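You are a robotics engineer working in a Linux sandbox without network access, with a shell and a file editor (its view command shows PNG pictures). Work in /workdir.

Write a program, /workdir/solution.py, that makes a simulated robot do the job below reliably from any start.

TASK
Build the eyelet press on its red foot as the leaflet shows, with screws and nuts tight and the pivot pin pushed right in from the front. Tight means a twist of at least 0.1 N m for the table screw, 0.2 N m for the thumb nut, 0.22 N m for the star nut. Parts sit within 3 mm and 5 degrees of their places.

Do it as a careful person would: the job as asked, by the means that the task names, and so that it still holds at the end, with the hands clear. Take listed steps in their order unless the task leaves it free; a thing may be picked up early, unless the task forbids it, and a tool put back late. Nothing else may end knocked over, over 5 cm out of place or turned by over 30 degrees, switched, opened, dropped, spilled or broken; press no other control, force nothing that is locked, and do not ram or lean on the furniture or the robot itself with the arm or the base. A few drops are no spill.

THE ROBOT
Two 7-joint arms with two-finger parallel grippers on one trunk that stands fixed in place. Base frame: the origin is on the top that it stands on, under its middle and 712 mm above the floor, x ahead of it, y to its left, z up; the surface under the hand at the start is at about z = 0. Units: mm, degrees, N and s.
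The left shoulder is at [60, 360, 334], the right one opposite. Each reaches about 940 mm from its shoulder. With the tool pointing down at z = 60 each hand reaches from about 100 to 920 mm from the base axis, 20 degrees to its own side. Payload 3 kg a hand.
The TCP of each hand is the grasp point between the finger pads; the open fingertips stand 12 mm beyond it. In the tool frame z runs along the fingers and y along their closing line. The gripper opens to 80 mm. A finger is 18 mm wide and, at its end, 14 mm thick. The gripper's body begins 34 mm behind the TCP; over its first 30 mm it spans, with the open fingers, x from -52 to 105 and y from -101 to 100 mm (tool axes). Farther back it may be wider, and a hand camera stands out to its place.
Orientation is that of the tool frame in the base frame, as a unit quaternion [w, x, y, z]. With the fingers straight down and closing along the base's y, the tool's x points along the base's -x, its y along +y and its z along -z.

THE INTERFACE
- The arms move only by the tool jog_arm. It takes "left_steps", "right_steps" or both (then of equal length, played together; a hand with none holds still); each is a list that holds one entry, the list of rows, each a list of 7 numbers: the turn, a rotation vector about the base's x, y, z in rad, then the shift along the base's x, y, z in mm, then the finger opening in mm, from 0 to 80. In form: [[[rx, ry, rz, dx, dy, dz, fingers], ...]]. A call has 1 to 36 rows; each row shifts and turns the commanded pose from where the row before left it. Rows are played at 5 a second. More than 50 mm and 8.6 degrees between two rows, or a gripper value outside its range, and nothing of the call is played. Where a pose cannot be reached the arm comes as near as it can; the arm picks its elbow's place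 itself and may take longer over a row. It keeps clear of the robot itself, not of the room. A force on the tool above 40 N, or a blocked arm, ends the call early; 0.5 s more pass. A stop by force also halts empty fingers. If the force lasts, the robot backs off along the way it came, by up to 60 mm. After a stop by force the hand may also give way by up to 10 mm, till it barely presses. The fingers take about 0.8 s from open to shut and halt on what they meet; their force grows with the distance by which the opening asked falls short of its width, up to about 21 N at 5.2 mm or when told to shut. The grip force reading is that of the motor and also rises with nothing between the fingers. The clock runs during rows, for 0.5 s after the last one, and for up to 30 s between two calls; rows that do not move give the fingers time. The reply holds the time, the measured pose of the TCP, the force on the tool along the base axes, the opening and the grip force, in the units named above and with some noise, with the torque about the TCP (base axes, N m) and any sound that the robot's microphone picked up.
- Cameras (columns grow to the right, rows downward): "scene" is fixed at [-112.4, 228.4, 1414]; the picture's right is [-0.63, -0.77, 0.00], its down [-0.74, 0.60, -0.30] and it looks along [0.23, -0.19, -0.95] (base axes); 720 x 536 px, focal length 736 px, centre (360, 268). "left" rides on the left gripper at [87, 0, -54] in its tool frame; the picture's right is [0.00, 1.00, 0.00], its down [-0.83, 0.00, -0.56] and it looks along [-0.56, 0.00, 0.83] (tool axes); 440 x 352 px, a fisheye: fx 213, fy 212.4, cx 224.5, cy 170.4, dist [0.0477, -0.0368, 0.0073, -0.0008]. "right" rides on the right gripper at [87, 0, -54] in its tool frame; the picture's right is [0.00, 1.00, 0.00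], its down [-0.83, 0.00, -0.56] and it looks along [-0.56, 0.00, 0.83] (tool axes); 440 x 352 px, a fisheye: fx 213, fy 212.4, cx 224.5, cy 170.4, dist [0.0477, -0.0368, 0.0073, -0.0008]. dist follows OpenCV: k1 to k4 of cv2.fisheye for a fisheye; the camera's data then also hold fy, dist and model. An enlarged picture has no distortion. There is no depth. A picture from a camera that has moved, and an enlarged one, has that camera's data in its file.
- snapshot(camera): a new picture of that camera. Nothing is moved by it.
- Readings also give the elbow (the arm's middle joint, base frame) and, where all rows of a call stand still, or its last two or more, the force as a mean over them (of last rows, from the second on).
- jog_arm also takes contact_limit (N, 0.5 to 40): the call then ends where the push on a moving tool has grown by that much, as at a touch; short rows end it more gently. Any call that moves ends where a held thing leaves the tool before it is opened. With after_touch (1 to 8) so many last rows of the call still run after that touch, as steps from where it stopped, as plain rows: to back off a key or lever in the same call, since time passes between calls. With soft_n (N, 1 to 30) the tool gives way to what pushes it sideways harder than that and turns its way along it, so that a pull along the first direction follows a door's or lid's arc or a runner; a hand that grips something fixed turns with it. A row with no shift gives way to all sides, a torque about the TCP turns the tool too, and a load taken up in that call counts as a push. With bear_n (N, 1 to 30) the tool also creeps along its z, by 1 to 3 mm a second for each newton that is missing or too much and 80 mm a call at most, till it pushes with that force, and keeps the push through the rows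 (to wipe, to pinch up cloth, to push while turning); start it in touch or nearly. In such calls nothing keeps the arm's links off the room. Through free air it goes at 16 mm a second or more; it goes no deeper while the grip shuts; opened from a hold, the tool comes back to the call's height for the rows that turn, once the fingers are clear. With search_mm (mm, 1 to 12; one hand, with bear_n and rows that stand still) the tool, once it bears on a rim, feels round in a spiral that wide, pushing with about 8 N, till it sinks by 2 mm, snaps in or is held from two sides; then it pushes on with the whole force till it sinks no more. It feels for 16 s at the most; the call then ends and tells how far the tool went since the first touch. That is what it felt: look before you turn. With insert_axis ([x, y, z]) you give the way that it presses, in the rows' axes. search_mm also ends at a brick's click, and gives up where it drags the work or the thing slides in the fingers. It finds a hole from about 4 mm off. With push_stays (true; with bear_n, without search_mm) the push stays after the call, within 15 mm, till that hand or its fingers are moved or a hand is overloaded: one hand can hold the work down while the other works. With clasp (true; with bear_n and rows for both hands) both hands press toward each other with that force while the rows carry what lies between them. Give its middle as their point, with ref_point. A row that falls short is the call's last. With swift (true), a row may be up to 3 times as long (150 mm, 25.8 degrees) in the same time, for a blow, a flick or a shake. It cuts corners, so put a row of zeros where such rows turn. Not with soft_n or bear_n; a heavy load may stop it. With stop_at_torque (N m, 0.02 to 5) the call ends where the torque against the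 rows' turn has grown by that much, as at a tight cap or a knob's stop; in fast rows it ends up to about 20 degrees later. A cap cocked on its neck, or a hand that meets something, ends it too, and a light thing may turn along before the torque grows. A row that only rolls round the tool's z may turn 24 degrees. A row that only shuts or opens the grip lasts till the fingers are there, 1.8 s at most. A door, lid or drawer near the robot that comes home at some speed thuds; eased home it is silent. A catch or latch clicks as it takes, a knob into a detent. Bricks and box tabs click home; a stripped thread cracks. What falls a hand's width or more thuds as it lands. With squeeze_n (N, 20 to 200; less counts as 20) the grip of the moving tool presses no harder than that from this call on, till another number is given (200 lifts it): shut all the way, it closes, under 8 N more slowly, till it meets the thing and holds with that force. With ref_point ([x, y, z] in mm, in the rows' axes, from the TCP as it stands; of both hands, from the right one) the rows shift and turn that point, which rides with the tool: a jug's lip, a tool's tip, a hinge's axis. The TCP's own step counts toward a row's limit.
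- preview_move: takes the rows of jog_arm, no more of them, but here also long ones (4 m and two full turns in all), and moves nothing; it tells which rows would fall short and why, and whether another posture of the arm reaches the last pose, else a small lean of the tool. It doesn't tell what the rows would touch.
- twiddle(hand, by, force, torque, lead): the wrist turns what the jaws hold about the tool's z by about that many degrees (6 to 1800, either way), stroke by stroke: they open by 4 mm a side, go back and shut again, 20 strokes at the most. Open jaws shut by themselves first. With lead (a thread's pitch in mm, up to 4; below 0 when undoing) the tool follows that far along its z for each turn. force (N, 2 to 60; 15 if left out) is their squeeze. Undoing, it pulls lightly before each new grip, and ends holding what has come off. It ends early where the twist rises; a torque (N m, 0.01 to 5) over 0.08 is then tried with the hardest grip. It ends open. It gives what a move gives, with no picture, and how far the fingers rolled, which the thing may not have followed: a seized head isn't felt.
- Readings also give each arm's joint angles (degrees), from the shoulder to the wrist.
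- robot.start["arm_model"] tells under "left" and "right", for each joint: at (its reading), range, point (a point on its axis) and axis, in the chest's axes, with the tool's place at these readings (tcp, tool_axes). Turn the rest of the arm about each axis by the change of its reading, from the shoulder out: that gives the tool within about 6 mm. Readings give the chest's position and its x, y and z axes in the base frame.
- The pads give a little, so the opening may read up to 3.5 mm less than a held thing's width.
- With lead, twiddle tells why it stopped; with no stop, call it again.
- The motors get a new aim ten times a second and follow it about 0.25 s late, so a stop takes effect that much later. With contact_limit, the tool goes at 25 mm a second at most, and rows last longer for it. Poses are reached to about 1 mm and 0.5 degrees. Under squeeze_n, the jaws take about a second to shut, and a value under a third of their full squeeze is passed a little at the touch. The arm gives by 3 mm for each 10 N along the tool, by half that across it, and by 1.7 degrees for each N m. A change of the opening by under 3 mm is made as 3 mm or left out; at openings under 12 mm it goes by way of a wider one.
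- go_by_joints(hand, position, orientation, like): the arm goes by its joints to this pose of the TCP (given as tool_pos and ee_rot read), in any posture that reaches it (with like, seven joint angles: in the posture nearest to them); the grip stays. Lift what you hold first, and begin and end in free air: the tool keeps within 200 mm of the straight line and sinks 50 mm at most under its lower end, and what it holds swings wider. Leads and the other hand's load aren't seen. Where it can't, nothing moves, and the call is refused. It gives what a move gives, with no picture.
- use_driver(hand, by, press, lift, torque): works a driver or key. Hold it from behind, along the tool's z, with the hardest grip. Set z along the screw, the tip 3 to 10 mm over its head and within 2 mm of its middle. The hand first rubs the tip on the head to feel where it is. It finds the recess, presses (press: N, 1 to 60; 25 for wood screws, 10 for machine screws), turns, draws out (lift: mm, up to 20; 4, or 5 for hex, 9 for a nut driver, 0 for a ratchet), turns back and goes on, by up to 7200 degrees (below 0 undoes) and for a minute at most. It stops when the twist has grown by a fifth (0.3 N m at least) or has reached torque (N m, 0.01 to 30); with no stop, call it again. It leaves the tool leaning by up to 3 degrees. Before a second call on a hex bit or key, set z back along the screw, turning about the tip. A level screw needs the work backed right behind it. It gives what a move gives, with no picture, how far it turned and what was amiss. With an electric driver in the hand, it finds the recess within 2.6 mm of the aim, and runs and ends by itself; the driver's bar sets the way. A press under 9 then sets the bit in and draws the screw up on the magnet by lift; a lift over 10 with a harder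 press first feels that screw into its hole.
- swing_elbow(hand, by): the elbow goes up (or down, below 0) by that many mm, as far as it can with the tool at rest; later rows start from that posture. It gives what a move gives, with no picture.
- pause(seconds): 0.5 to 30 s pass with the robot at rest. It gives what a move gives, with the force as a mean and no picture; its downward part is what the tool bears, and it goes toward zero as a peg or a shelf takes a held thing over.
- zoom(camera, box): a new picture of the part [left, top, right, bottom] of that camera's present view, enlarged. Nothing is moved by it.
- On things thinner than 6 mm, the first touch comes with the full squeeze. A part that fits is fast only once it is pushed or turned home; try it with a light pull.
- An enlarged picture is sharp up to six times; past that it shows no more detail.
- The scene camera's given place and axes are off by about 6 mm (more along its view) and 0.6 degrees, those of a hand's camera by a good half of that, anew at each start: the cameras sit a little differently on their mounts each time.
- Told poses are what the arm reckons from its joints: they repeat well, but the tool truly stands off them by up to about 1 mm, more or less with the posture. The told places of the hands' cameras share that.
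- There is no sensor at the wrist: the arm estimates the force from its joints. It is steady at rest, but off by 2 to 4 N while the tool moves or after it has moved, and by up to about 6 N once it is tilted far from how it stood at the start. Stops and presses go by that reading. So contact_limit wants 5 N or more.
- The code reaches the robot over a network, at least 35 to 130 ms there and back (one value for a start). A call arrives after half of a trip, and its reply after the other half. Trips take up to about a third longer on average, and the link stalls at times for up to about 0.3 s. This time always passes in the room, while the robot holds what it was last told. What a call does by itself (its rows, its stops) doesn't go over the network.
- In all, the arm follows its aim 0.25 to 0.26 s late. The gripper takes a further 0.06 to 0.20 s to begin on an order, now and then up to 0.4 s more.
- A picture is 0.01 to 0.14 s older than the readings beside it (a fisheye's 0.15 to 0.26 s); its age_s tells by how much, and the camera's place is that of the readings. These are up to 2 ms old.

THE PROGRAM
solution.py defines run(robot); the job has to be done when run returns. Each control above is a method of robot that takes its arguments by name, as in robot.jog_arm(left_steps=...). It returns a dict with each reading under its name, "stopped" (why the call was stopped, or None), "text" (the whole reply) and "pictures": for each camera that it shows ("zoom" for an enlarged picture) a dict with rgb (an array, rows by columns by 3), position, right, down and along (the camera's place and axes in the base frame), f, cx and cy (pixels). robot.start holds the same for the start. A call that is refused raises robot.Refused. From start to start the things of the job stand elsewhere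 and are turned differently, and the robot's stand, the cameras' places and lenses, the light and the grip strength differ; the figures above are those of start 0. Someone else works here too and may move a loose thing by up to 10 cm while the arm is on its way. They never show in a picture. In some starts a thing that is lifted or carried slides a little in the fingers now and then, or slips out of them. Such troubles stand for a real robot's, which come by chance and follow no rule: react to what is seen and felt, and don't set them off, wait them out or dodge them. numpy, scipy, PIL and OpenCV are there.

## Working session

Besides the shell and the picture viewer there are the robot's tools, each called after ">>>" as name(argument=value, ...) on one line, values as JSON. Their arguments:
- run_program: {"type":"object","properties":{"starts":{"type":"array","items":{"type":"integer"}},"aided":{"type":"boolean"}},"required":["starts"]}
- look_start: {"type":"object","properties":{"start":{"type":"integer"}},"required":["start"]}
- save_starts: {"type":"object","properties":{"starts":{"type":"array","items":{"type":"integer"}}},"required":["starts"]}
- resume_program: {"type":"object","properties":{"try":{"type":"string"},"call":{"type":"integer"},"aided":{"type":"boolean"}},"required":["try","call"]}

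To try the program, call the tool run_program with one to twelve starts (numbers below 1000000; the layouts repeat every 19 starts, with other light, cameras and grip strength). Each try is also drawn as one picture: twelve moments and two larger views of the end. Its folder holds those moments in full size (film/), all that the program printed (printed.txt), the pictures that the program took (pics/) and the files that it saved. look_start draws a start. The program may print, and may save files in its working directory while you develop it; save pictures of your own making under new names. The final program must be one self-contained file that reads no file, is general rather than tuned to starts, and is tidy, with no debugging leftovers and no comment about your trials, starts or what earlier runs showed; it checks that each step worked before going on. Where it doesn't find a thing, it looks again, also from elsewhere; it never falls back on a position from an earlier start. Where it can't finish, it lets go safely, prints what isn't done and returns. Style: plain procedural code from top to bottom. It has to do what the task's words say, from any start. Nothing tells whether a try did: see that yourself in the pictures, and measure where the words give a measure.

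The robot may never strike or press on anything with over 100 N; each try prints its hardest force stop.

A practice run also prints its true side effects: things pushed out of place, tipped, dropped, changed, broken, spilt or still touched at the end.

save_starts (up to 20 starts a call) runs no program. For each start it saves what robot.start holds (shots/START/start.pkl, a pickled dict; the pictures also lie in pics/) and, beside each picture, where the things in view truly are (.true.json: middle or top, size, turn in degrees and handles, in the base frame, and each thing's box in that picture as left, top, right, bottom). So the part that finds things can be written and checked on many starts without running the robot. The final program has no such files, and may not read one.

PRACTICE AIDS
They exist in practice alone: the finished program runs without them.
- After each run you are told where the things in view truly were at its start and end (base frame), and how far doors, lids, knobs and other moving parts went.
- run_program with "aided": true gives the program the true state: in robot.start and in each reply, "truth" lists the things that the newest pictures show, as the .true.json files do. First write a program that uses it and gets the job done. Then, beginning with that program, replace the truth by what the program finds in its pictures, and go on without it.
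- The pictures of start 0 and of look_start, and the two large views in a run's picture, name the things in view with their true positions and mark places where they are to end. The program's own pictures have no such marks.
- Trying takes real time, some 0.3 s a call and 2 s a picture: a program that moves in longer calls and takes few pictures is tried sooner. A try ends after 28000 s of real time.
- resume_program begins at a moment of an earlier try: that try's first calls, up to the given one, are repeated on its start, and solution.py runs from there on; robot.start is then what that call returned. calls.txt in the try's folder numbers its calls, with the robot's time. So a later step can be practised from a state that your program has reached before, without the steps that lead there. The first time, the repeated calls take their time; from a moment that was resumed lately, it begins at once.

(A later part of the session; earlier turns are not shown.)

View /workdir/runs/002_start0/pics/001_zoom.png

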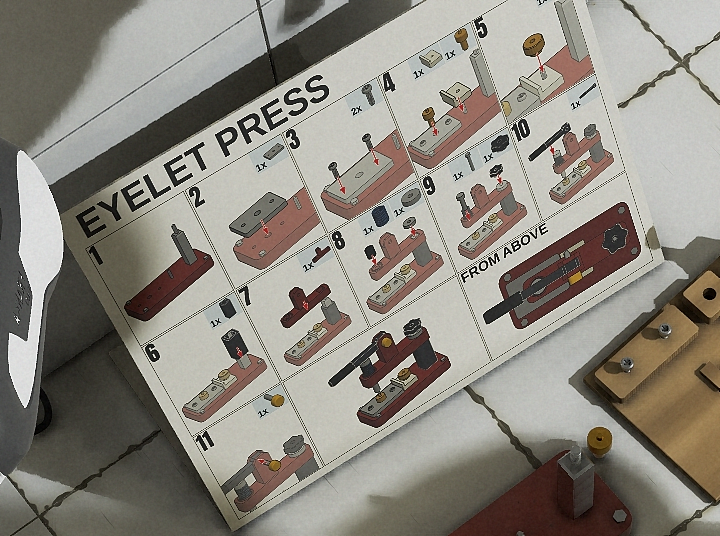

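View /workdir/runs/002_start0/pics/002_zoom.png

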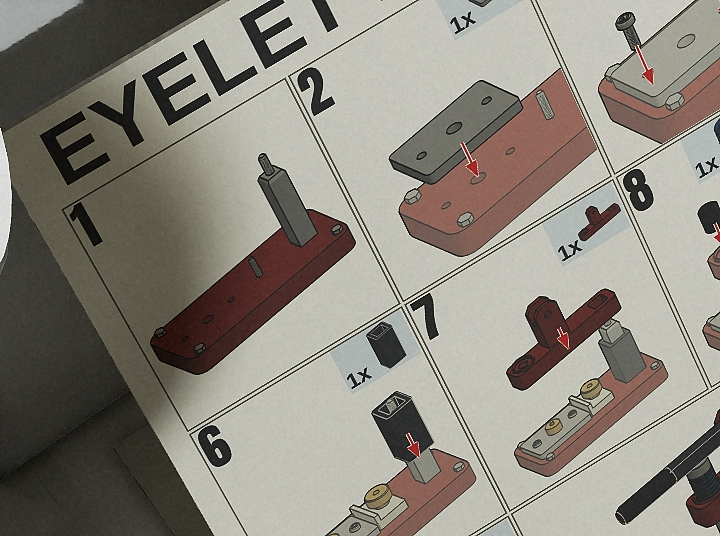

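View /workdir/runs/002_start0/pics/003_zoom.png

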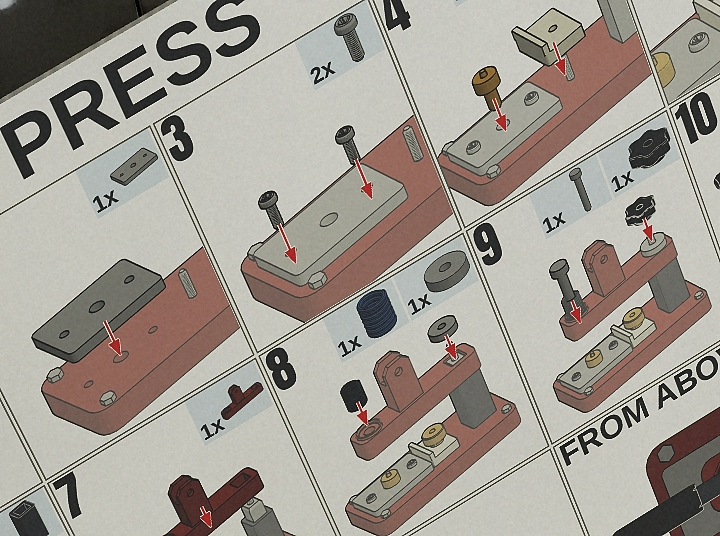

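View /workdir/runs/002_start0/pics/005_zoom.png

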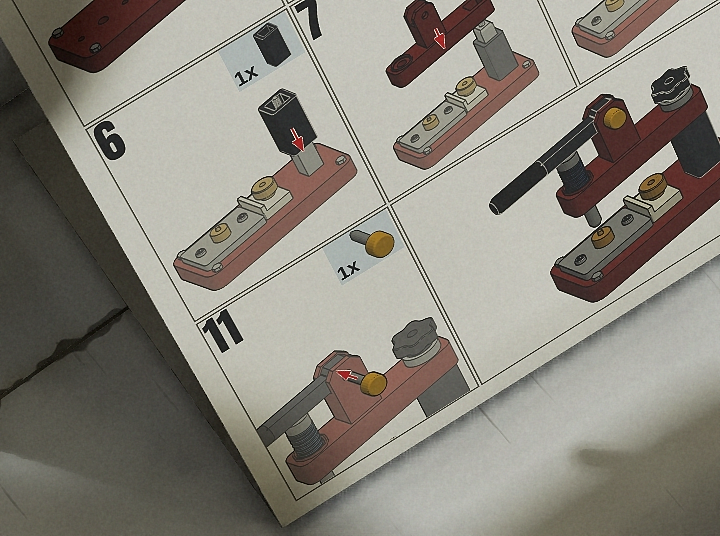

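View /workdir/runs/002_start0/pics/007_zoom.png

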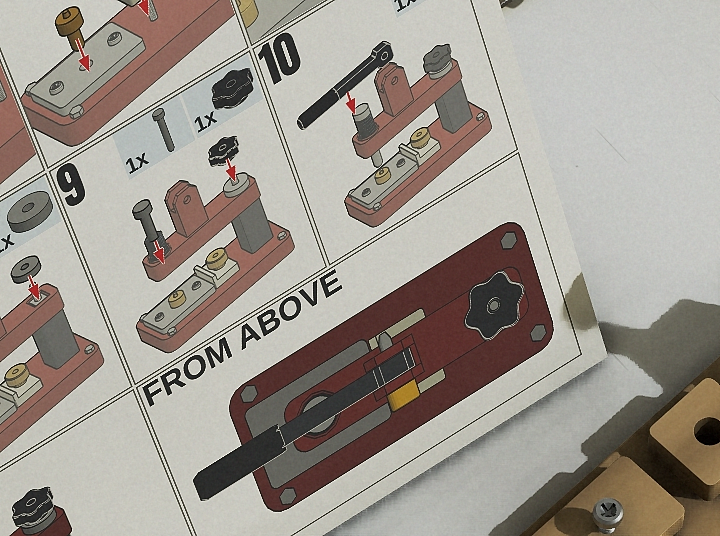

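View /workdir/runs/002_start0/pics/008_zoom.png

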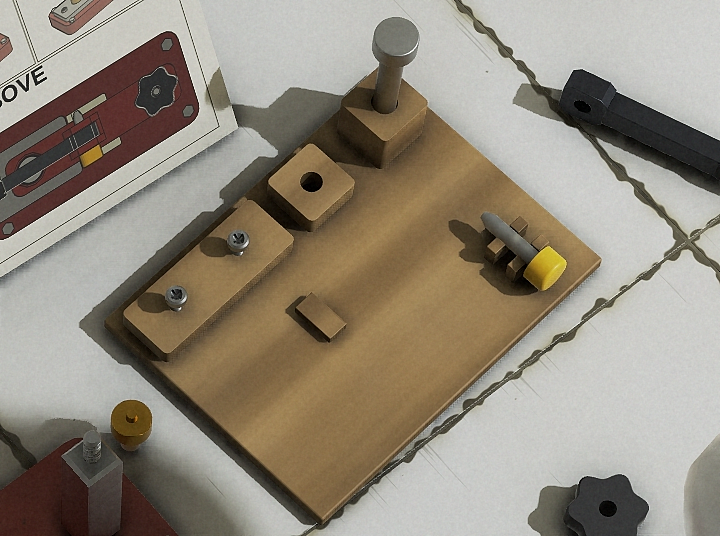

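View /workdir/runs/002_start0/pics/009_zoom.png

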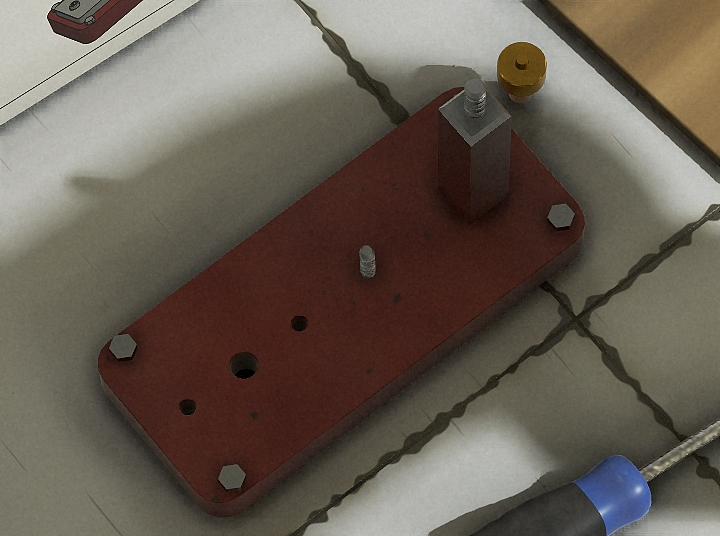

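View /workdir/runs/002_start0/pics/010_zoom.png

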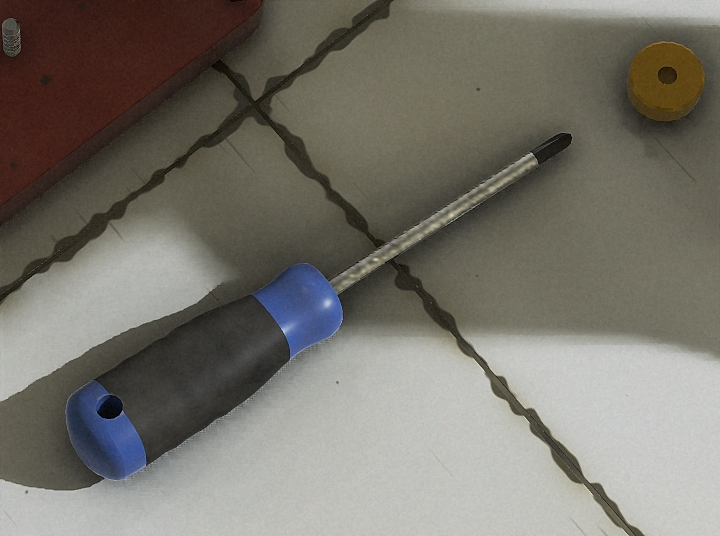

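View /workdir/runs/002_start0/pics/011_zoom.png

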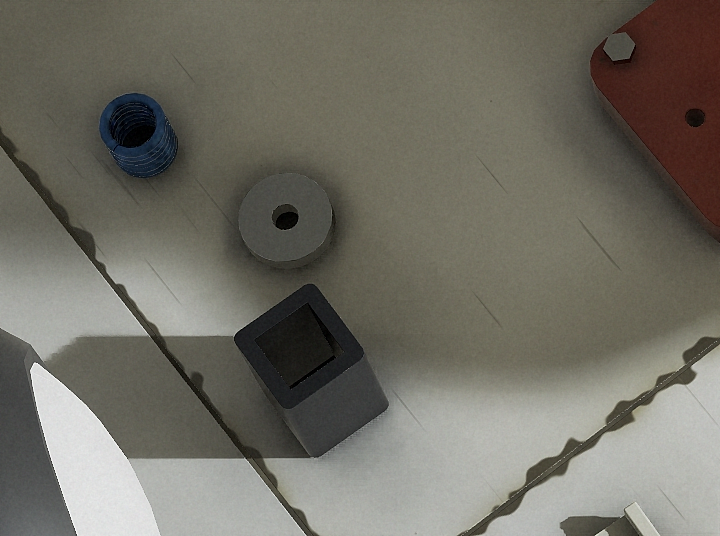

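View /workdir/runs/002_start0/pics/012_zoom.png

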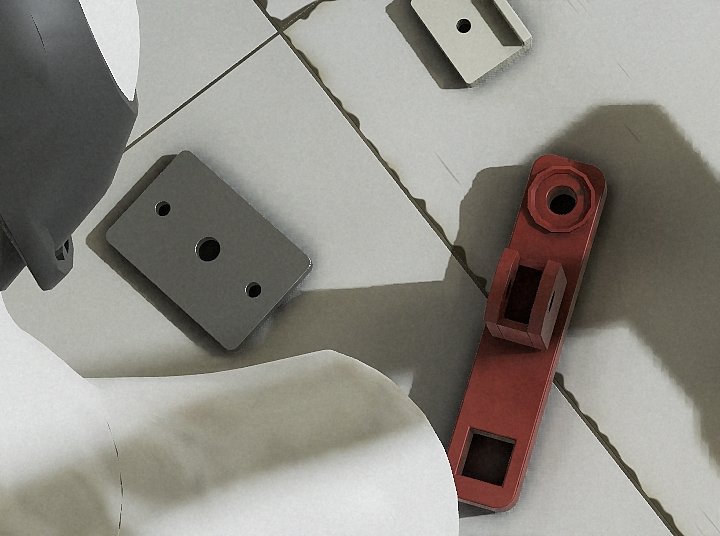

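View /workdir/runs/002_start0/film.png

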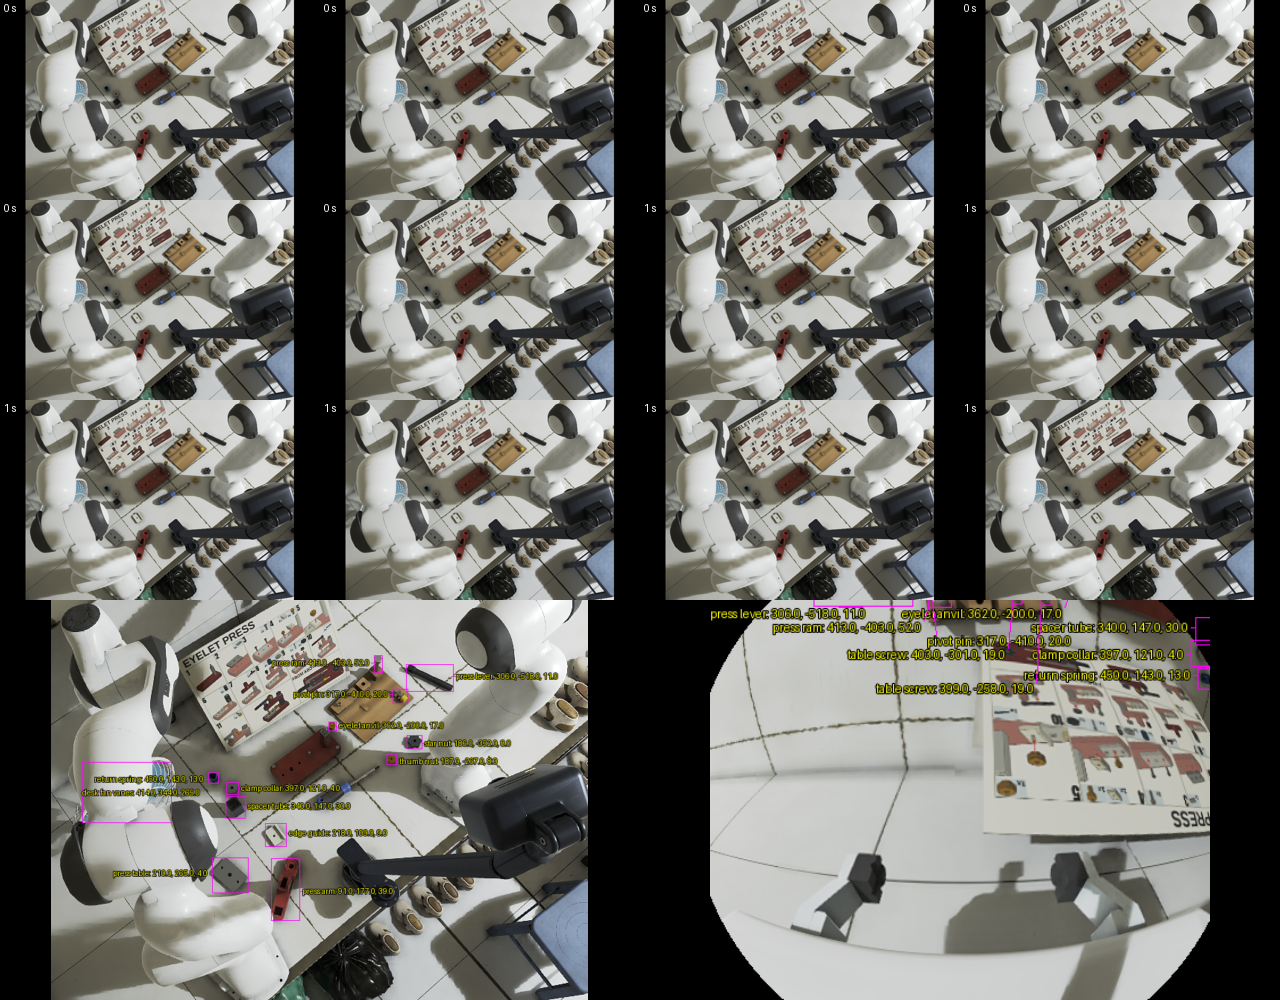

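```bash
cd /workdir; mkdir -p tmp; python3 -c "
from PIL import Image
for k,rng in enumerate([range(1,7),range(7,13),range(13,19)]):
    W=Image.new('RGB',(720*2,536*3))
    for j,i in enumerate(rng):
        W.paste(Image.open(f'shots/{i}/pics/000_scene.png'),(720*(j%2),536*(j//2)))
    W.save(f'tmp/m{k}.png')
"; python3 -c "
import json,collections
T=collections.defaultdict(list)
for i in range(19):
    seen={}
    for c in ['scene','left','right']:
        for t in json.load(open(f'shots/{i}/pics/000_{c}.true.json'))['things']:
            seen[(t['name'],tuple(t['centre']))]=t
    for t in seen.values(): T[t['name']].append((i,t))
for n,l in T.items():
    print(n, set(tuple(t.get('size',[])) for i,t in l))
    print('   ','; '.join('%d:%s y%s t%s'%(i,[int(x) for x in t['centre']],int(t.get('yaw',0)),t.get('tilt')) for i,t in l))
"
```

```text
press table {(80.0, 54.0, 8.0)}
    0:[210, 265, 4] y10 t0; 1:[182, 279, 4] y168 t0; 2:[32, 171, 4] y75 t0; 3:[217, 315, 4] y147 t0; 4:[275, 195, 4] y-60 t0; 5:[133, 80, 4] y-38 t0; 6:[309, 84, 4] y77 t0; 7:[306, 123, 4] y-97 t0; 8:[310, 91, 4] y-88 t0; 9:[288, 127, 4] y21 t0; 10:[274, 164, 4] y-12 t0; 11:[287, 182, 4] y-87 t0; 12:[274, 81, 4] y-4 t0; 13:[275, 195, 4] y86 t0; 14:[297, 180, 4] y108 t0; 15:[303, 131, 4] y-94 t0; 16:[323, 282, 4] y124 t0; 17:[241, -116, 4] y-55 t0; 18:[123, 90, 4] y-28 t0
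eyelet anvil {(20.0, 20.0, 34.0)}
    0:[362, -200, 17] y131 t0; 1:[299, -261, 25] y-23 t0; 2:[236, -392, 17] y49 t0; 3:[328, -356, 25] y76 t0; 4:[207, -313, 17] y180 t0; 5:[163, -253, 17] y130 t0; 6:[410, -15, 17] y-176 t0; 7:[437, -103, 17] y62 t0; 8:[283, -328, 25] y-100 t0; 9:[140, -246, 17] y98 t0; 10:[246, -388, 17] y-93 t0; 11:[551, -283, 17] y-38 t0; 12:[302, -508, 17] y62 t0; 13:[299, -301, 25] y172 t0; 14:[276, -48, 17] y-63 t0; 15:[501, -484, 17] y69 t0; 16:[428, 77, 17] y112 t0; 17:[497, -593, 17] y-86 t0; 18:[94, -173, 17] y41 t0
edge guide {(36.0, 48.0, 18.0)}
    0:[218, 109, 9] y87 t0; 1:[135, 164, 9] y122 t0; 2:[279, 117, 9] y91 t0; 3:[293, 124, 9] y8 t0; 4:[178, 241, 9] y79 t0; 5:[264, 71, 9] y-4 t0; 6:[198, 146, 9] y161 t0; 7:[462, 155, 9] y-172 t0; 8:[84, 234, 9] y-166 t0; 9:[175, 153, 9] y-6 t0; 10:[85, 208, 9] y176 t0; 11:[201, 175, 9] y-29 t0; 12:[281, 237, 9] y-80 t0; 13:[152, 68, 9] y-148 t0; 14:[112, 223, 9] y-30 t0; 15:[169, 65, 9] y-93 t0; 16:[224, 393, 9] y-141 t0; 17:[504, -76, 9] y-111 t0; 18:[182, 252, 9] y27 t0
spacer tube {(32.0, 32.0, 60.0)}
    0:[340, 147, 30] y178 t0; 1:[544, 240, 30] y-148 t0; 2:[246, 242, 30] y84 t0; 3:[304, 203, 30] y13 t0; 4:[84, 202, 30] y-122 t0; 5:[360, 115, 30] y-166 t0; 6:[202, 236, 30] y58 t0; 7:[151, 104, 30] y9 t0; 8:[120, 71, 30] y157 t0; 9:[177, 234, 30] y12 t0; 10:[520, 257, 30] y-174 t0; 11:[256, 319, 30] y-69 t0; 12:[81, 209, 30] y-149 t0; 13:[269, 320, 30] y166 t0; 14:[223, 168, 30] y-73 t0; 15:[197, 176, 30] y172 t0; 16:[239, 264, 30] y70 t0; 17:[268, 25, 30] y171 t0; 18:[252, 105, 30] y-178 t0
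press arm {(156.0, 34.0, 78.0)}
    0:[91, 177, 39] y126 t0; 1:[370, 187, 39] y-69 t0; 2:[362, 179, 39] y1 t0; 3:[416, 160, 39] y-96 t0; 4:[410, 182, 39] y-88 t0; 5:[281, 250, 39] y-88 t0; 6:[407, 96, 39] y-89 t0; 7:[385, 107, 39] y101 t0; 8:[437, 140, 39] y179 t0; 9:[503, 208, 39] y7 t0; 10:[418, 186, 39] y-88 t0; 11:[392, 213, 39] y-85 t0; 12:[379, 93, 39] y102 t0; 13:[315, 82, 39] y-21 t0; 14:[407, 181, 39] y103 t0; 15:[422, 104, 39] y-85 t0; 16:[464, 346, 39] y13 t0; 17:[399, -79, 39] y-90 t0; 18:[422, 109, 39] y-89 t0
clamp collar {(32.0, 32.0, 8.0)}
    0:[397, 121, 4] y-113 t0; 1:[261, 365, 4] y90 t0; 2:[202, 181, 4] y-177 t0; 3:[352, 128, 4] y-33 t0; 4:[233, 330, 4] y92 t0; 5:[160, 268, 4] y-99 t0; 6:[261, 303, 4] y-40 t0; 7:[217, 121, 4] y-144 t0; 8:[152, 130, 4] y36 t0; 9:[269, 357, 4] y65 t0; 10:[227, 251, 4] y116 t0; 11:[241, 389, 4] y60 t0; 12:[163, 113, 4] y30 t0; 13:[455, 107, 4] y-63 t0; 14:[187, 334, 4] y-51 t0; 15:[121, 234, 4] y-21 t0; 16:[83, 468, 4] y-74 t0; 17:[81, -5, 4] y-20 t0; 18:[322, 93, 4] y-78 t0
return spring {(23.0, 23.0, 26.0)}
    0:[450, 143, 13] y111 t0; 1:[281, 177, 13] y-3 t0; 2:[176, 242, 13] y-123 t0; 3:[167, 212, 13] y-138 t0; 4:[265, 425, 13] y-92 t0; 5:[217, 253, 13] y66 t0; 6:[101, 88, 13] y22 t0; 7:[185, 238, 13] y52 t0; 8:[234, 88, 13] y89 t0; 9:[116, 155, 13] y40 t0; 10:[188, 167, 13] y-95 t0; 11:[194, 249, 13] y-69 t0; 12:[260, 355, 13] y70 t0; 13:[200, 274, 13] y-36 t0; 14:[257, 261, 13] y-47 t0; 15:[228, 265, 13] y46 t0; 16:[211, 324, 13] y-15 t0; 17:[147, -3, 13] y-71 t0; 18:[241, 317, 13] y133 t0
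press ram {(22.0, 22.0, 88.0)}
    0:[413, -403, 52] y-84 t0; 1:[396, -317, 52] y-90 t0; 2:[395, -369, 52] y-90 t0; 3:[413, -399, 52] y-81 t0; 4:[388, -269, 52] y-89 t0; 5:[408, -413, 52] y-93 t0; 6:[400, -409, 52] y-98 t0; 7:[422, -403, 52] y-85 t0; 8:[410, -387, 52] y-84 t0; 9:[413, -321, 52] y-81 t0; 10:[390, -288, 52] y-97 t0; 11:[400, -307, 52] y-99 t0; 12:[396, -417, 52] y-90 t0; 13:[419, -392, 52] y-81 t0; 14:[405, -305, 52] y-95 t0; 15:[412, -396, 52] y-87 t0; 16:[413, -220, 52] y-87 t0; 17:[413, -630, 52] y-88 t0; 18:[422, -453, 52] y-85 t0
press lever {(142.0, 18.0, 24.0)}
    0:[306, -518, 11] y23 t1; 1:[522, -330, 11] y-156 t1; 2:[366, -469, 11] y35 t1; 3:[422, -111, 11] y-101 t1; 4:[403, -412, 11] y173 t1; 5:[406, -141, 11] y92 t1; 6:[362, -308, 20] y-98 t0; 7:[454, -466, 11] y8 t1; 8:[359, -507, 11] y-6 t1; 9:[308, -458, 11] y-1 t1; 10:[533, -342, 11] y172 t1; 11:[408, -407, 11] y-32 t1; 12:[449, -453, 11] y-88 t1; 13:[116, -66, 11] y-95 t1; 14:[488, -393, 11] y164 t1; 15:[285, -468, 11] y10 t1; 16:[307, -88, 16] y121 t2; 17:[47, -617, 11] y46 t1; 18:[426, -146, 11] y-111 t1
pivot pin {(19.0, 19.0, 48.0)}
    0:[317, -410, 20] y-84 t90; 1:[300, -314, 20] y-90 t90; 2:[299, -366, 20] y-90 t90; 3:[318, -412, 20] y-81 t90; 4:[292, -268, 20] y-89 t90; 5:[312, -405, 20] y-93 t90; 6:[305, -393, 20] y-98 t90; 7:[326, -409, 20] y-85 t90; 8:[314, -394, 20] y-84 t90; 9:[318, -334, 20] y-81 t90; 10:[295, -274, 20] y-97 t90; 11:[306, -290, 20] y-99 t90; 12:[300, -414, 20] y-90 t90; 13:[324, -404, 20] y-81 t90; 14:[310, -295, 20] y-95 t90; 15:[316, -399, 20] y-87 t90; 16:[317, -224, 20] y-87 t90; 17:[317, -631, 20] y-88 t90; 18:[326, -459, 20] y-85 t90
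table screw {(11.0, 11.0, 22.0)}
    0:[399, -258, 19] y-84 t0; 0:[403, -301, 19] y-84 t0; 1:[396, -172, 19] y-90 t0; 1:[396, -215, 19] y-90 t0; 2:[395, -224, 19] y-90 t0; 2:[395, -267, 19] y-90 t0; 3:[389, -256, 19] y-81 t0; 3:[396, -299, 19] y-81 t0; 4:[387, -124, 19] y-89 t0; 4:[387, -167, 19] y-89 t0; 5:[416, -269, 19] y-93 t0; 5:[414, -312, 19] y-93 t0; 6:[421, -266, 19] y-98 t0; 6:[415, -308, 19] y-98 t0; 7:[409, -259, 19] y-85 t0; 7:[413, -301, 19] y-85 t0; 8:[394, -243, 19] y-84 t0; 8:[399, -285, 19] y-84 t0; 9:[390, -178, 19] y-81 t0; 9:[397, -221, 19] y-81 t0; 10:[408, -144, 19] y-97 t0; 10:[403, -187, 19] y-97 t0; 11:[422, -163, 19] y-99 t0; 11:[415, -206, 19] y-99 t0; 12:[396, -272, 19] y-90 t0; 12:[396, -315, 19] y-90 t0; 13:[397, -248, 19] y-81 t0; 13:[403, -291, 19] y-81 t0; 14:[417, -161, 19] y-95 t0; 14:[413, -203, 19] y-95 t0; 15:[404, -251, 19] y-87 t0; 15:[406, -294, 19] y-87 t0; 16:[404, -76, 19] y-87 t0; 16:[406, -119, 19] y-87 t0; 17:[409, -486, 19] y-88 t0; 17:[410, -529, 19] y-88 t0; 18:[409, -308, 19] y-85 t0; 18:[413, -351, 19] y-85 t0
thumb nut {(26.0, 26.0, 16.0)}
    0:[187, -267, 8] y-87 t0; 1:[156, -116, 8] y-33 t0; 2:[195, -198, 8] y-66 t0; 3:[161, -224, 8] y-70 t0; 4:[166, -115, 8] y-59 t0; 5:[228, -227, 8] y34 t0; 6:[209, -236, 8] y-127 t0; 7:[109, -228, 8] y-93 t0; 8:[204, -245, 8] y-73 t0; 9:[159, -183, 8] y108 t0; 10:[117, -54, 8] y-81 t0; 11:[222, -148, 8] y-99 t0; 12:[201, -249, 8] y68 t0; 13:[190, -249, 8] y88 t0; 14:[155, -152, 8] y-104 t0; 15:[222, -224, 8] y-100 t0; 16:[265, 12, 8] y-84 t0; 17:[316, -424, 8] y-76 t0; 18:[244, -235, 8] y81 t0
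star nut {(37.0, 37.0, 16.0)}
    0:[186, -352, 8] y-65 t0; 1:[218, -268, 8] y-53 t0; 2:[101, -214, 8] y10 t0; 3:[170, -286, 8] y-115 t0; 4:[160, -180, 8] y-79 t0; 5:[224, -362, 8] y-82 t0; 6:[105, -210, 8] y-113 t0; 7:[218, -350, 8] y-94 t0; 8:[114, -251, 8] y114 t0; 9:[181, -307, 8] y-74 t0; 10:[203, -278, 8] y-41 t0; 11:[226, -226, 8] y-92 t0; 13:[214, -381, 8] y-115 t0; 14:[122, -215, 8] y18 t0; 15:[211, -287, 8] y-83 t0; 16:[159, -151, 8] y-98 t0; 17:[160, -457, 8] y-54 t0; 18:[159, -238, 8] y105 t0
desk fan plug {(36.0, 40.0, 43.0)}
    0:[685, 130, 160] y-90 t90; 2:[685, 180, 160] y-90 t90; 3:[685, 180, 160] y-90 t90; 5:[685, 130, 160] y-90 t90; 6:[685, 130, 160] y-90 t90; 7:[685, 130, 160] y-90 t90; 8:[685, 130, 160] y-90 t90; 9:[685, 180, 160] y-90 t90; 10:[685, 230, 160] y-90 t90; 12:[685, 130, 160] y-90 t90; 13:[685, 130, 160] y-90 t90; 14:[685, 230, 160] y-90 t90; 15:[685, 130, 160] y-90 t90; 17:[685, -70, 160] y-90 t90; 18:[685, 130, 160] y-90 t90
desk fan vanes {()}
    0:[414, 344, 265] y0 tNone; 1:[414, 444, 265] y0 tNone; 3:[414, 394, 265] y0 tNone; 4:[414, 443, 265] y0 tNone; 5:[414, 344, 265] y0 tNone; 7:[414, 344, 265] y0 tNone; 9:[414, 394, 265] y0 tNone; 10:[414, 443, 265] y0 tNone; 11:[414, 443, 265] y0 tNone; 12:[414, 344, 265] y0 tNone; 13:[414, 343, 265] y0 tNone; 14:[414, 443, 265] y0 tNone; 15:[414, 344, 265] y0 tNone; 16:[414, 544, 265] y0 tNone; 17:[414, 143, 265] y0 tNone; 18:[414, 343, 265] y0 tNone
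desk fan {(268.0, 220.0, 399.0)}
    1:[455, 451, 200] y-80 t0
leaflet {(420.0, 193.0, 265.0)}
    2:[535, -108, 133] y-89 t0; 4:[573, -43, 133] y-88 t0; 6:[579, -125, 133] y-93 t0; 8:[561, -178, 133] y-92 t0; 11:[564, -21, 133] y-89 t0; 12:[582, -174, 133] y-93 t0; 16:[573, 9, 133] y-85 t0
```

View /workdir/tmp/m0.png

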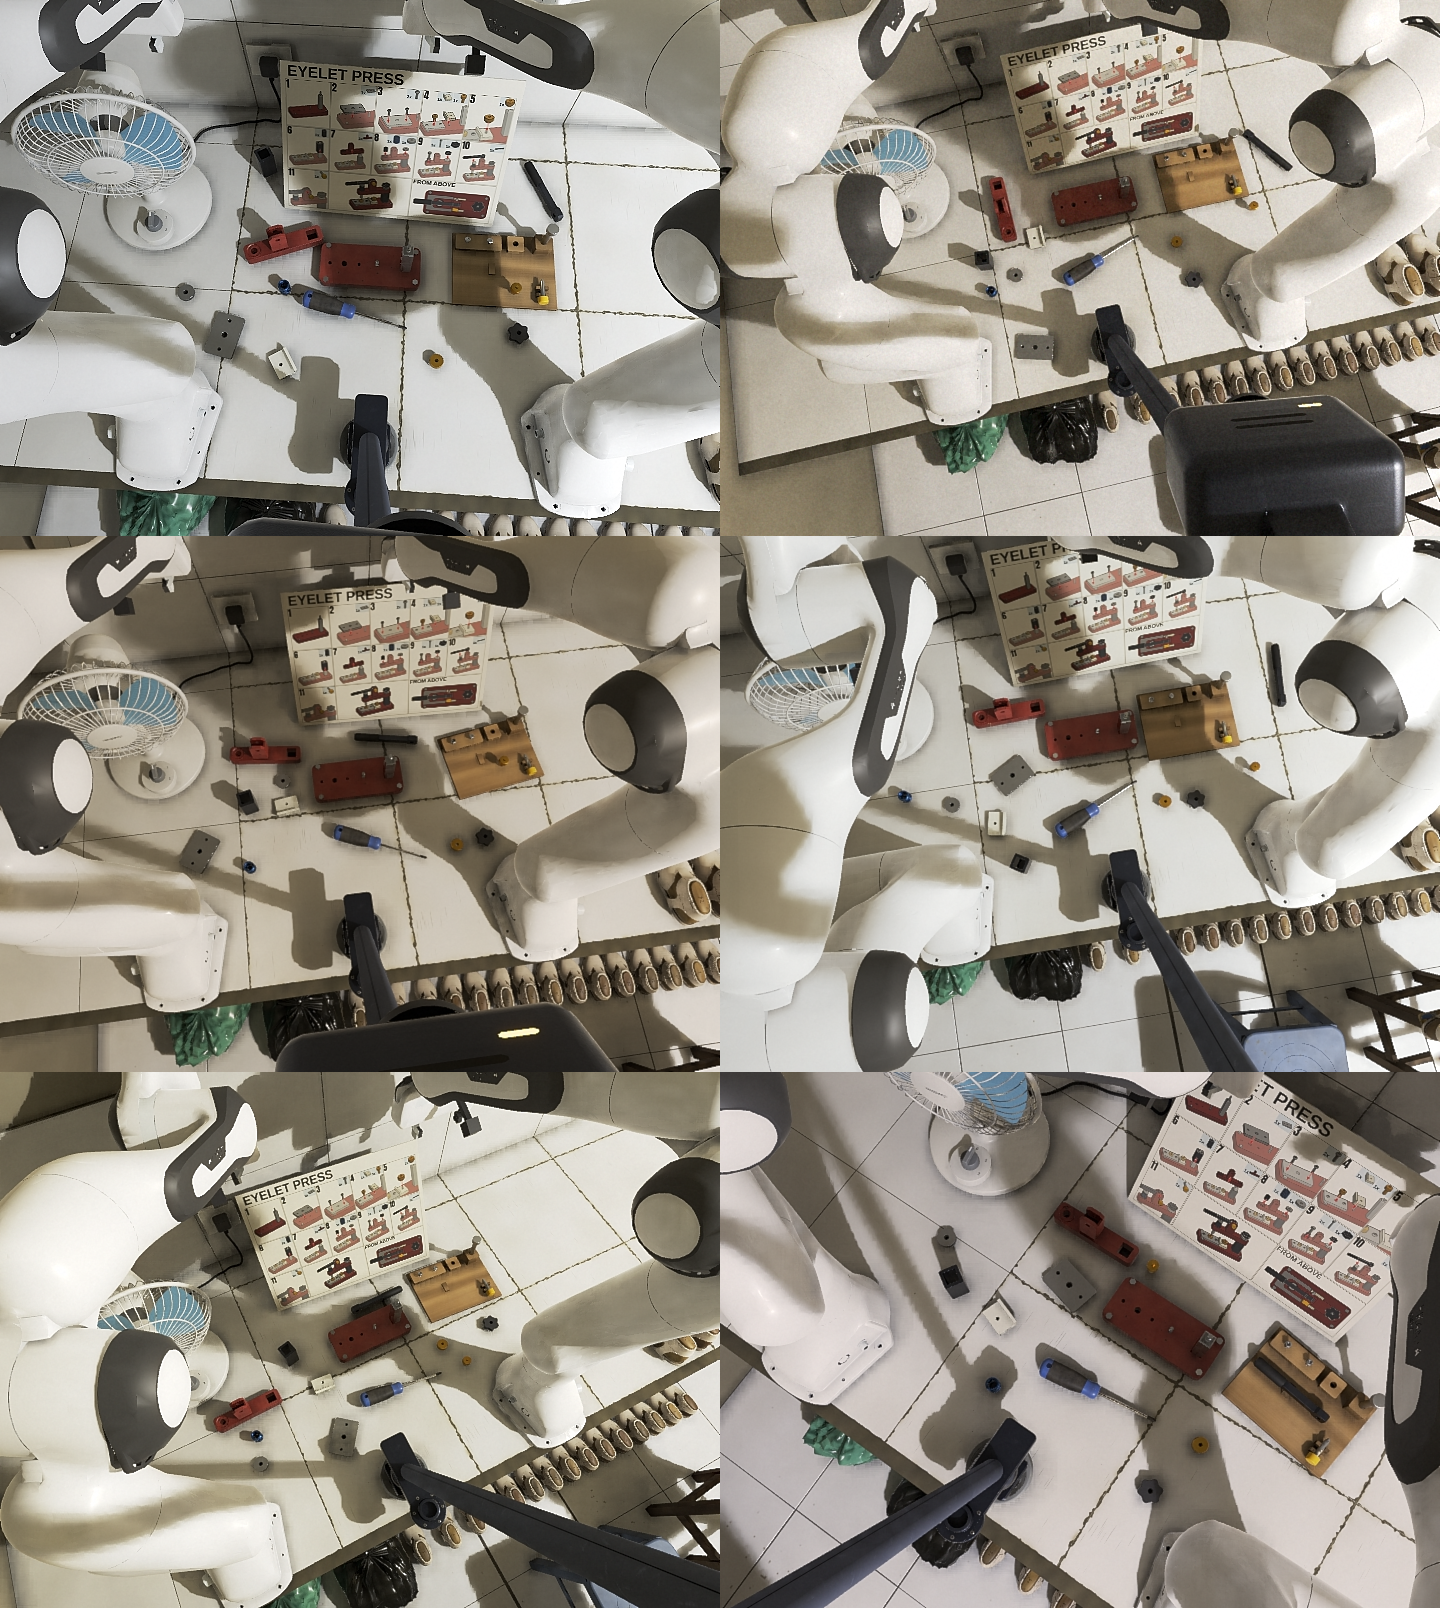

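View /workdir/tmp/m1.png

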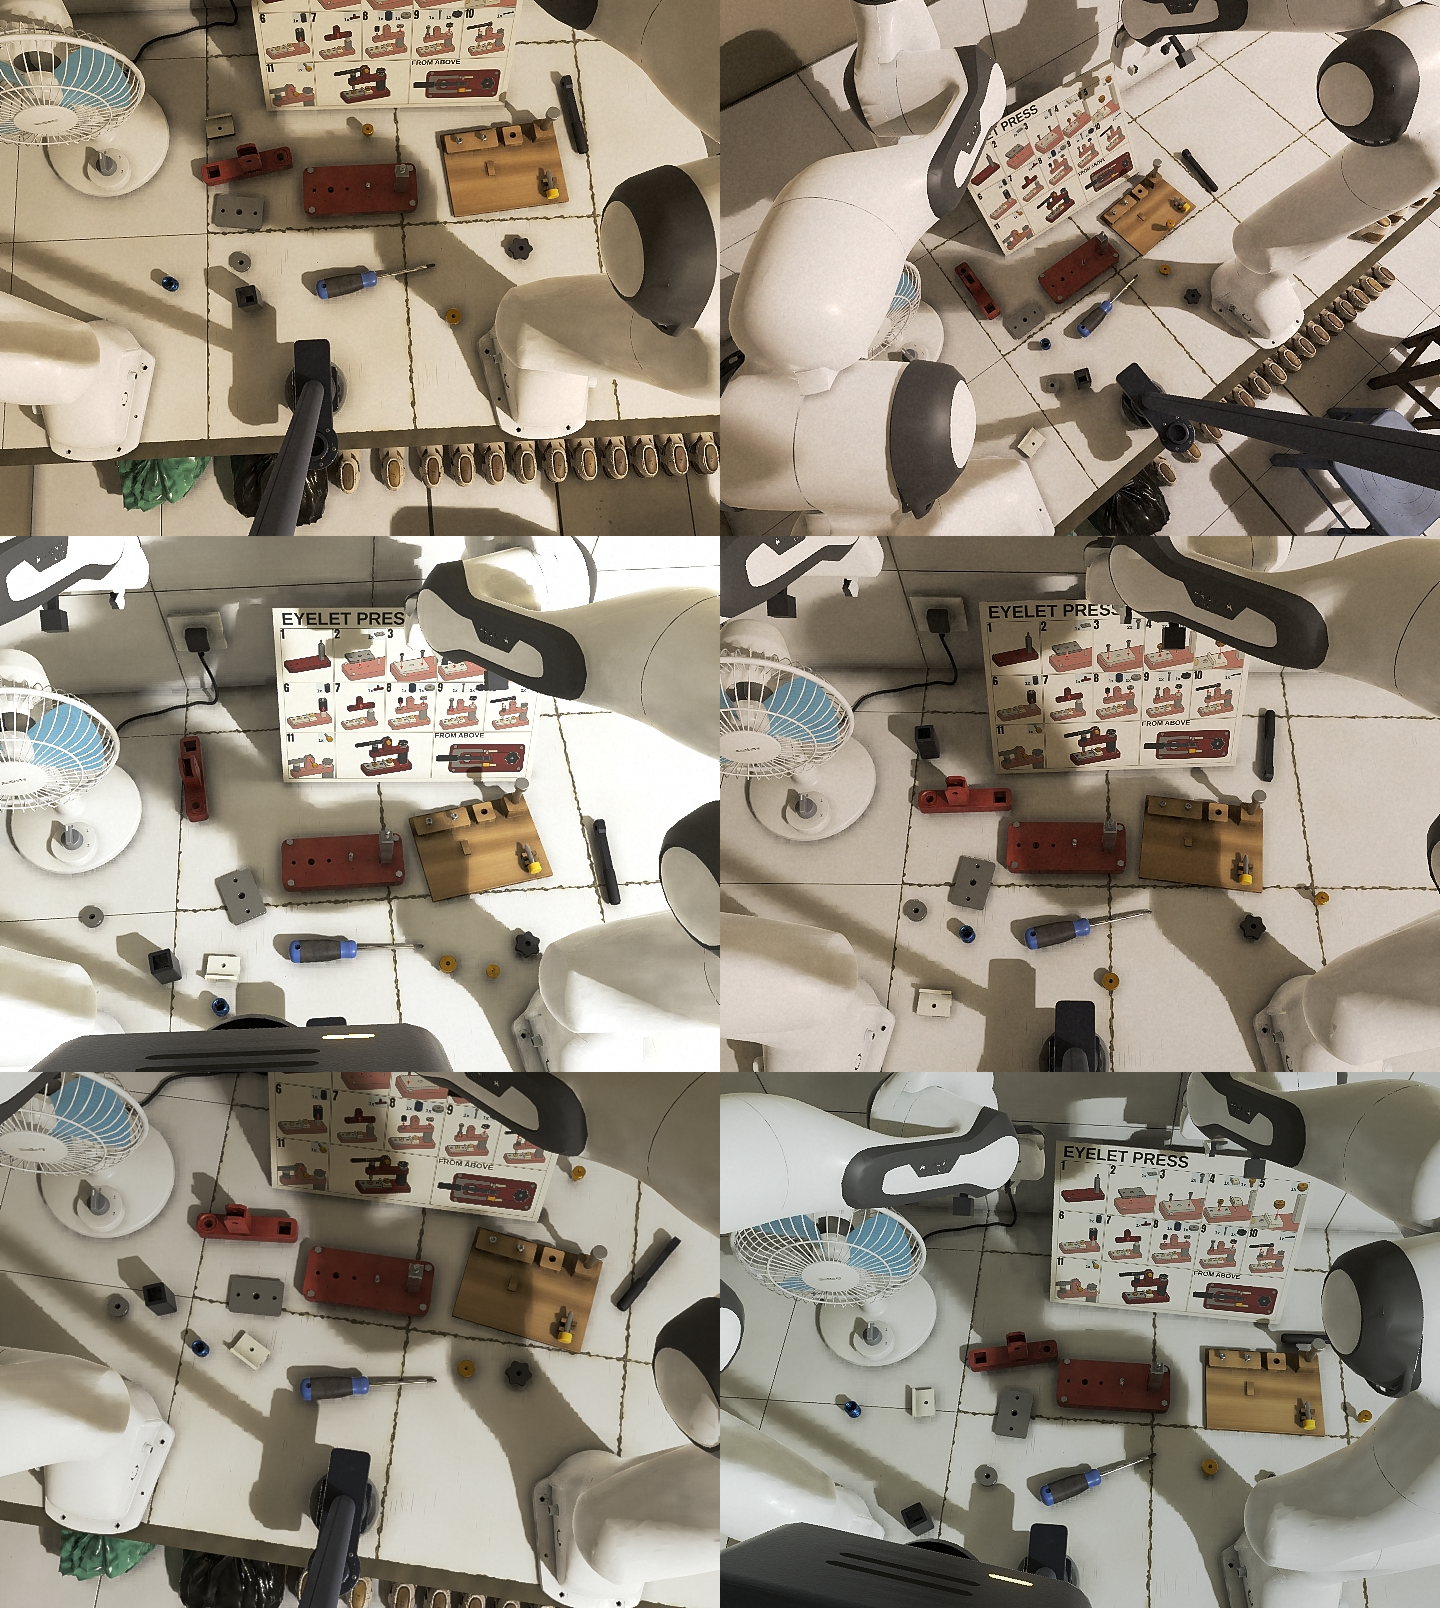

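View /workdir/tmp/m2.png

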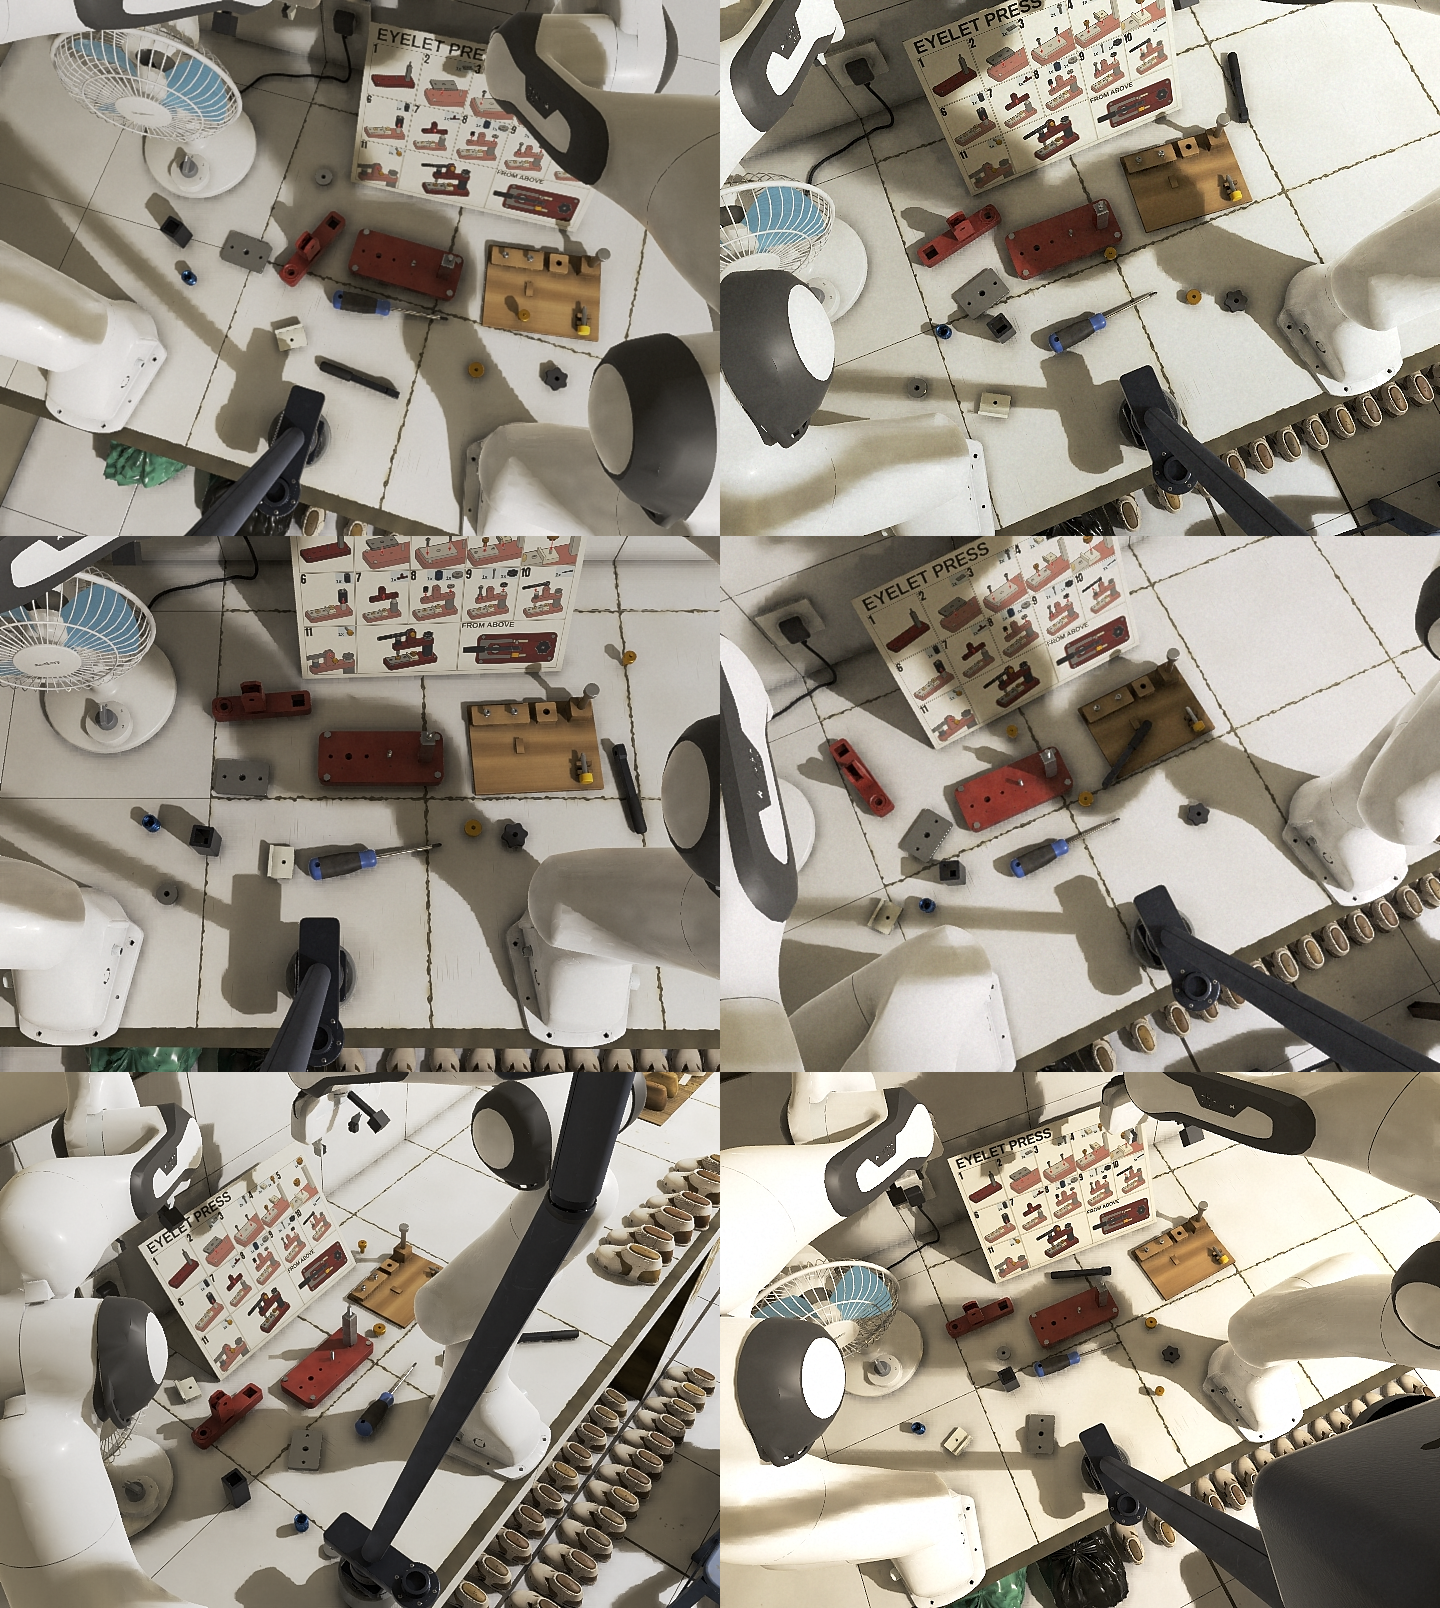

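```bash
cd /workdir; cat > solution.py <<'EOF'
import numpy as np, pickle, time
from scipy.spatial.transform import Rotation as Rot
def quatR(q): return Rot.from_quat([q[1],q[2],q[3],q[0]]).as_matrix()
def down(yaw): return Rot.from_euler('z',yaw,degrees=True).as_matrix()@np.diag([-1.,1,-1])
def run(robot):
    st=dict(robot.start)
    def go(h,p,R,w=80,**kw):
        p0=np.array(st[h+'_tool_pos']);R0=quatR(st[h+'_ee_rot'])
        rv=Rot.from_matrix(R@R0.T).as_rotvec();d=np.array(p)-p0
        n=int(max(1,np.ceil(np.linalg.norm(d)/40),np.ceil(np.degrees(np.linalg.norm(rv))/8)))
        rows=[[*(rv/n),*(d/n),w]]*n
        t=time.time()
        r=robot.jog_arm(**{h+'_steps':[[[float(x) for x in r] for r in rows]]},**kw)
        st.update(r)
        print('go',h,p,n,'real %.1f'%(time.time()-t),list(r.get('pictures',{}).keys()),r['clock'],r[h+'_tool_pos'],r[h+'_ee_rot'],r['stopped'])
        return r
    r=go('right',[450,-300,350],down(0))
    print(r['text']); print(r.keys())
    r=go('right',[330,-90,200],down(0))
    t=time.time();r=robot.snapshot(camera='right');print(time.time()-t,r['text'],r.keys())
    for b in [[0,0,440,352],[110,30,330,206],[150,200,300,320],[120,200,200,280]]:
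        t=time.time();r=robot.zoom(camera='right',box=b);p=r['pictures']['zoom']
        print(time.time()-t,b,r['text'],p['rgb'].shape,{k:v for k,v in p.items() if k!='rgb'})
    r=go('right',[330,-90,200],down(0),0)
    print(r['text'])
    r=robot.pause(seconds=1);print(r['text'])
    r=robot.zoom(camera='right',box=[170,200,280,290])
    r=robot.preview_move(right_steps=[[[0,0,0,-300,0,-150,80],[0,0,0,0,-200,0,80],[0,0,3,0,0,0,80]]]);print(r)
    r=robot.preview_move(right_steps=[[[0,0,0,0,200,0,80],[0,0,-1.5,0,0,0,80],[0,0,-1.5,0,0,0,80]]]);print(r)
    r=robot.snapshot(camera='scene')
EOF
```

```text
(no output)
```

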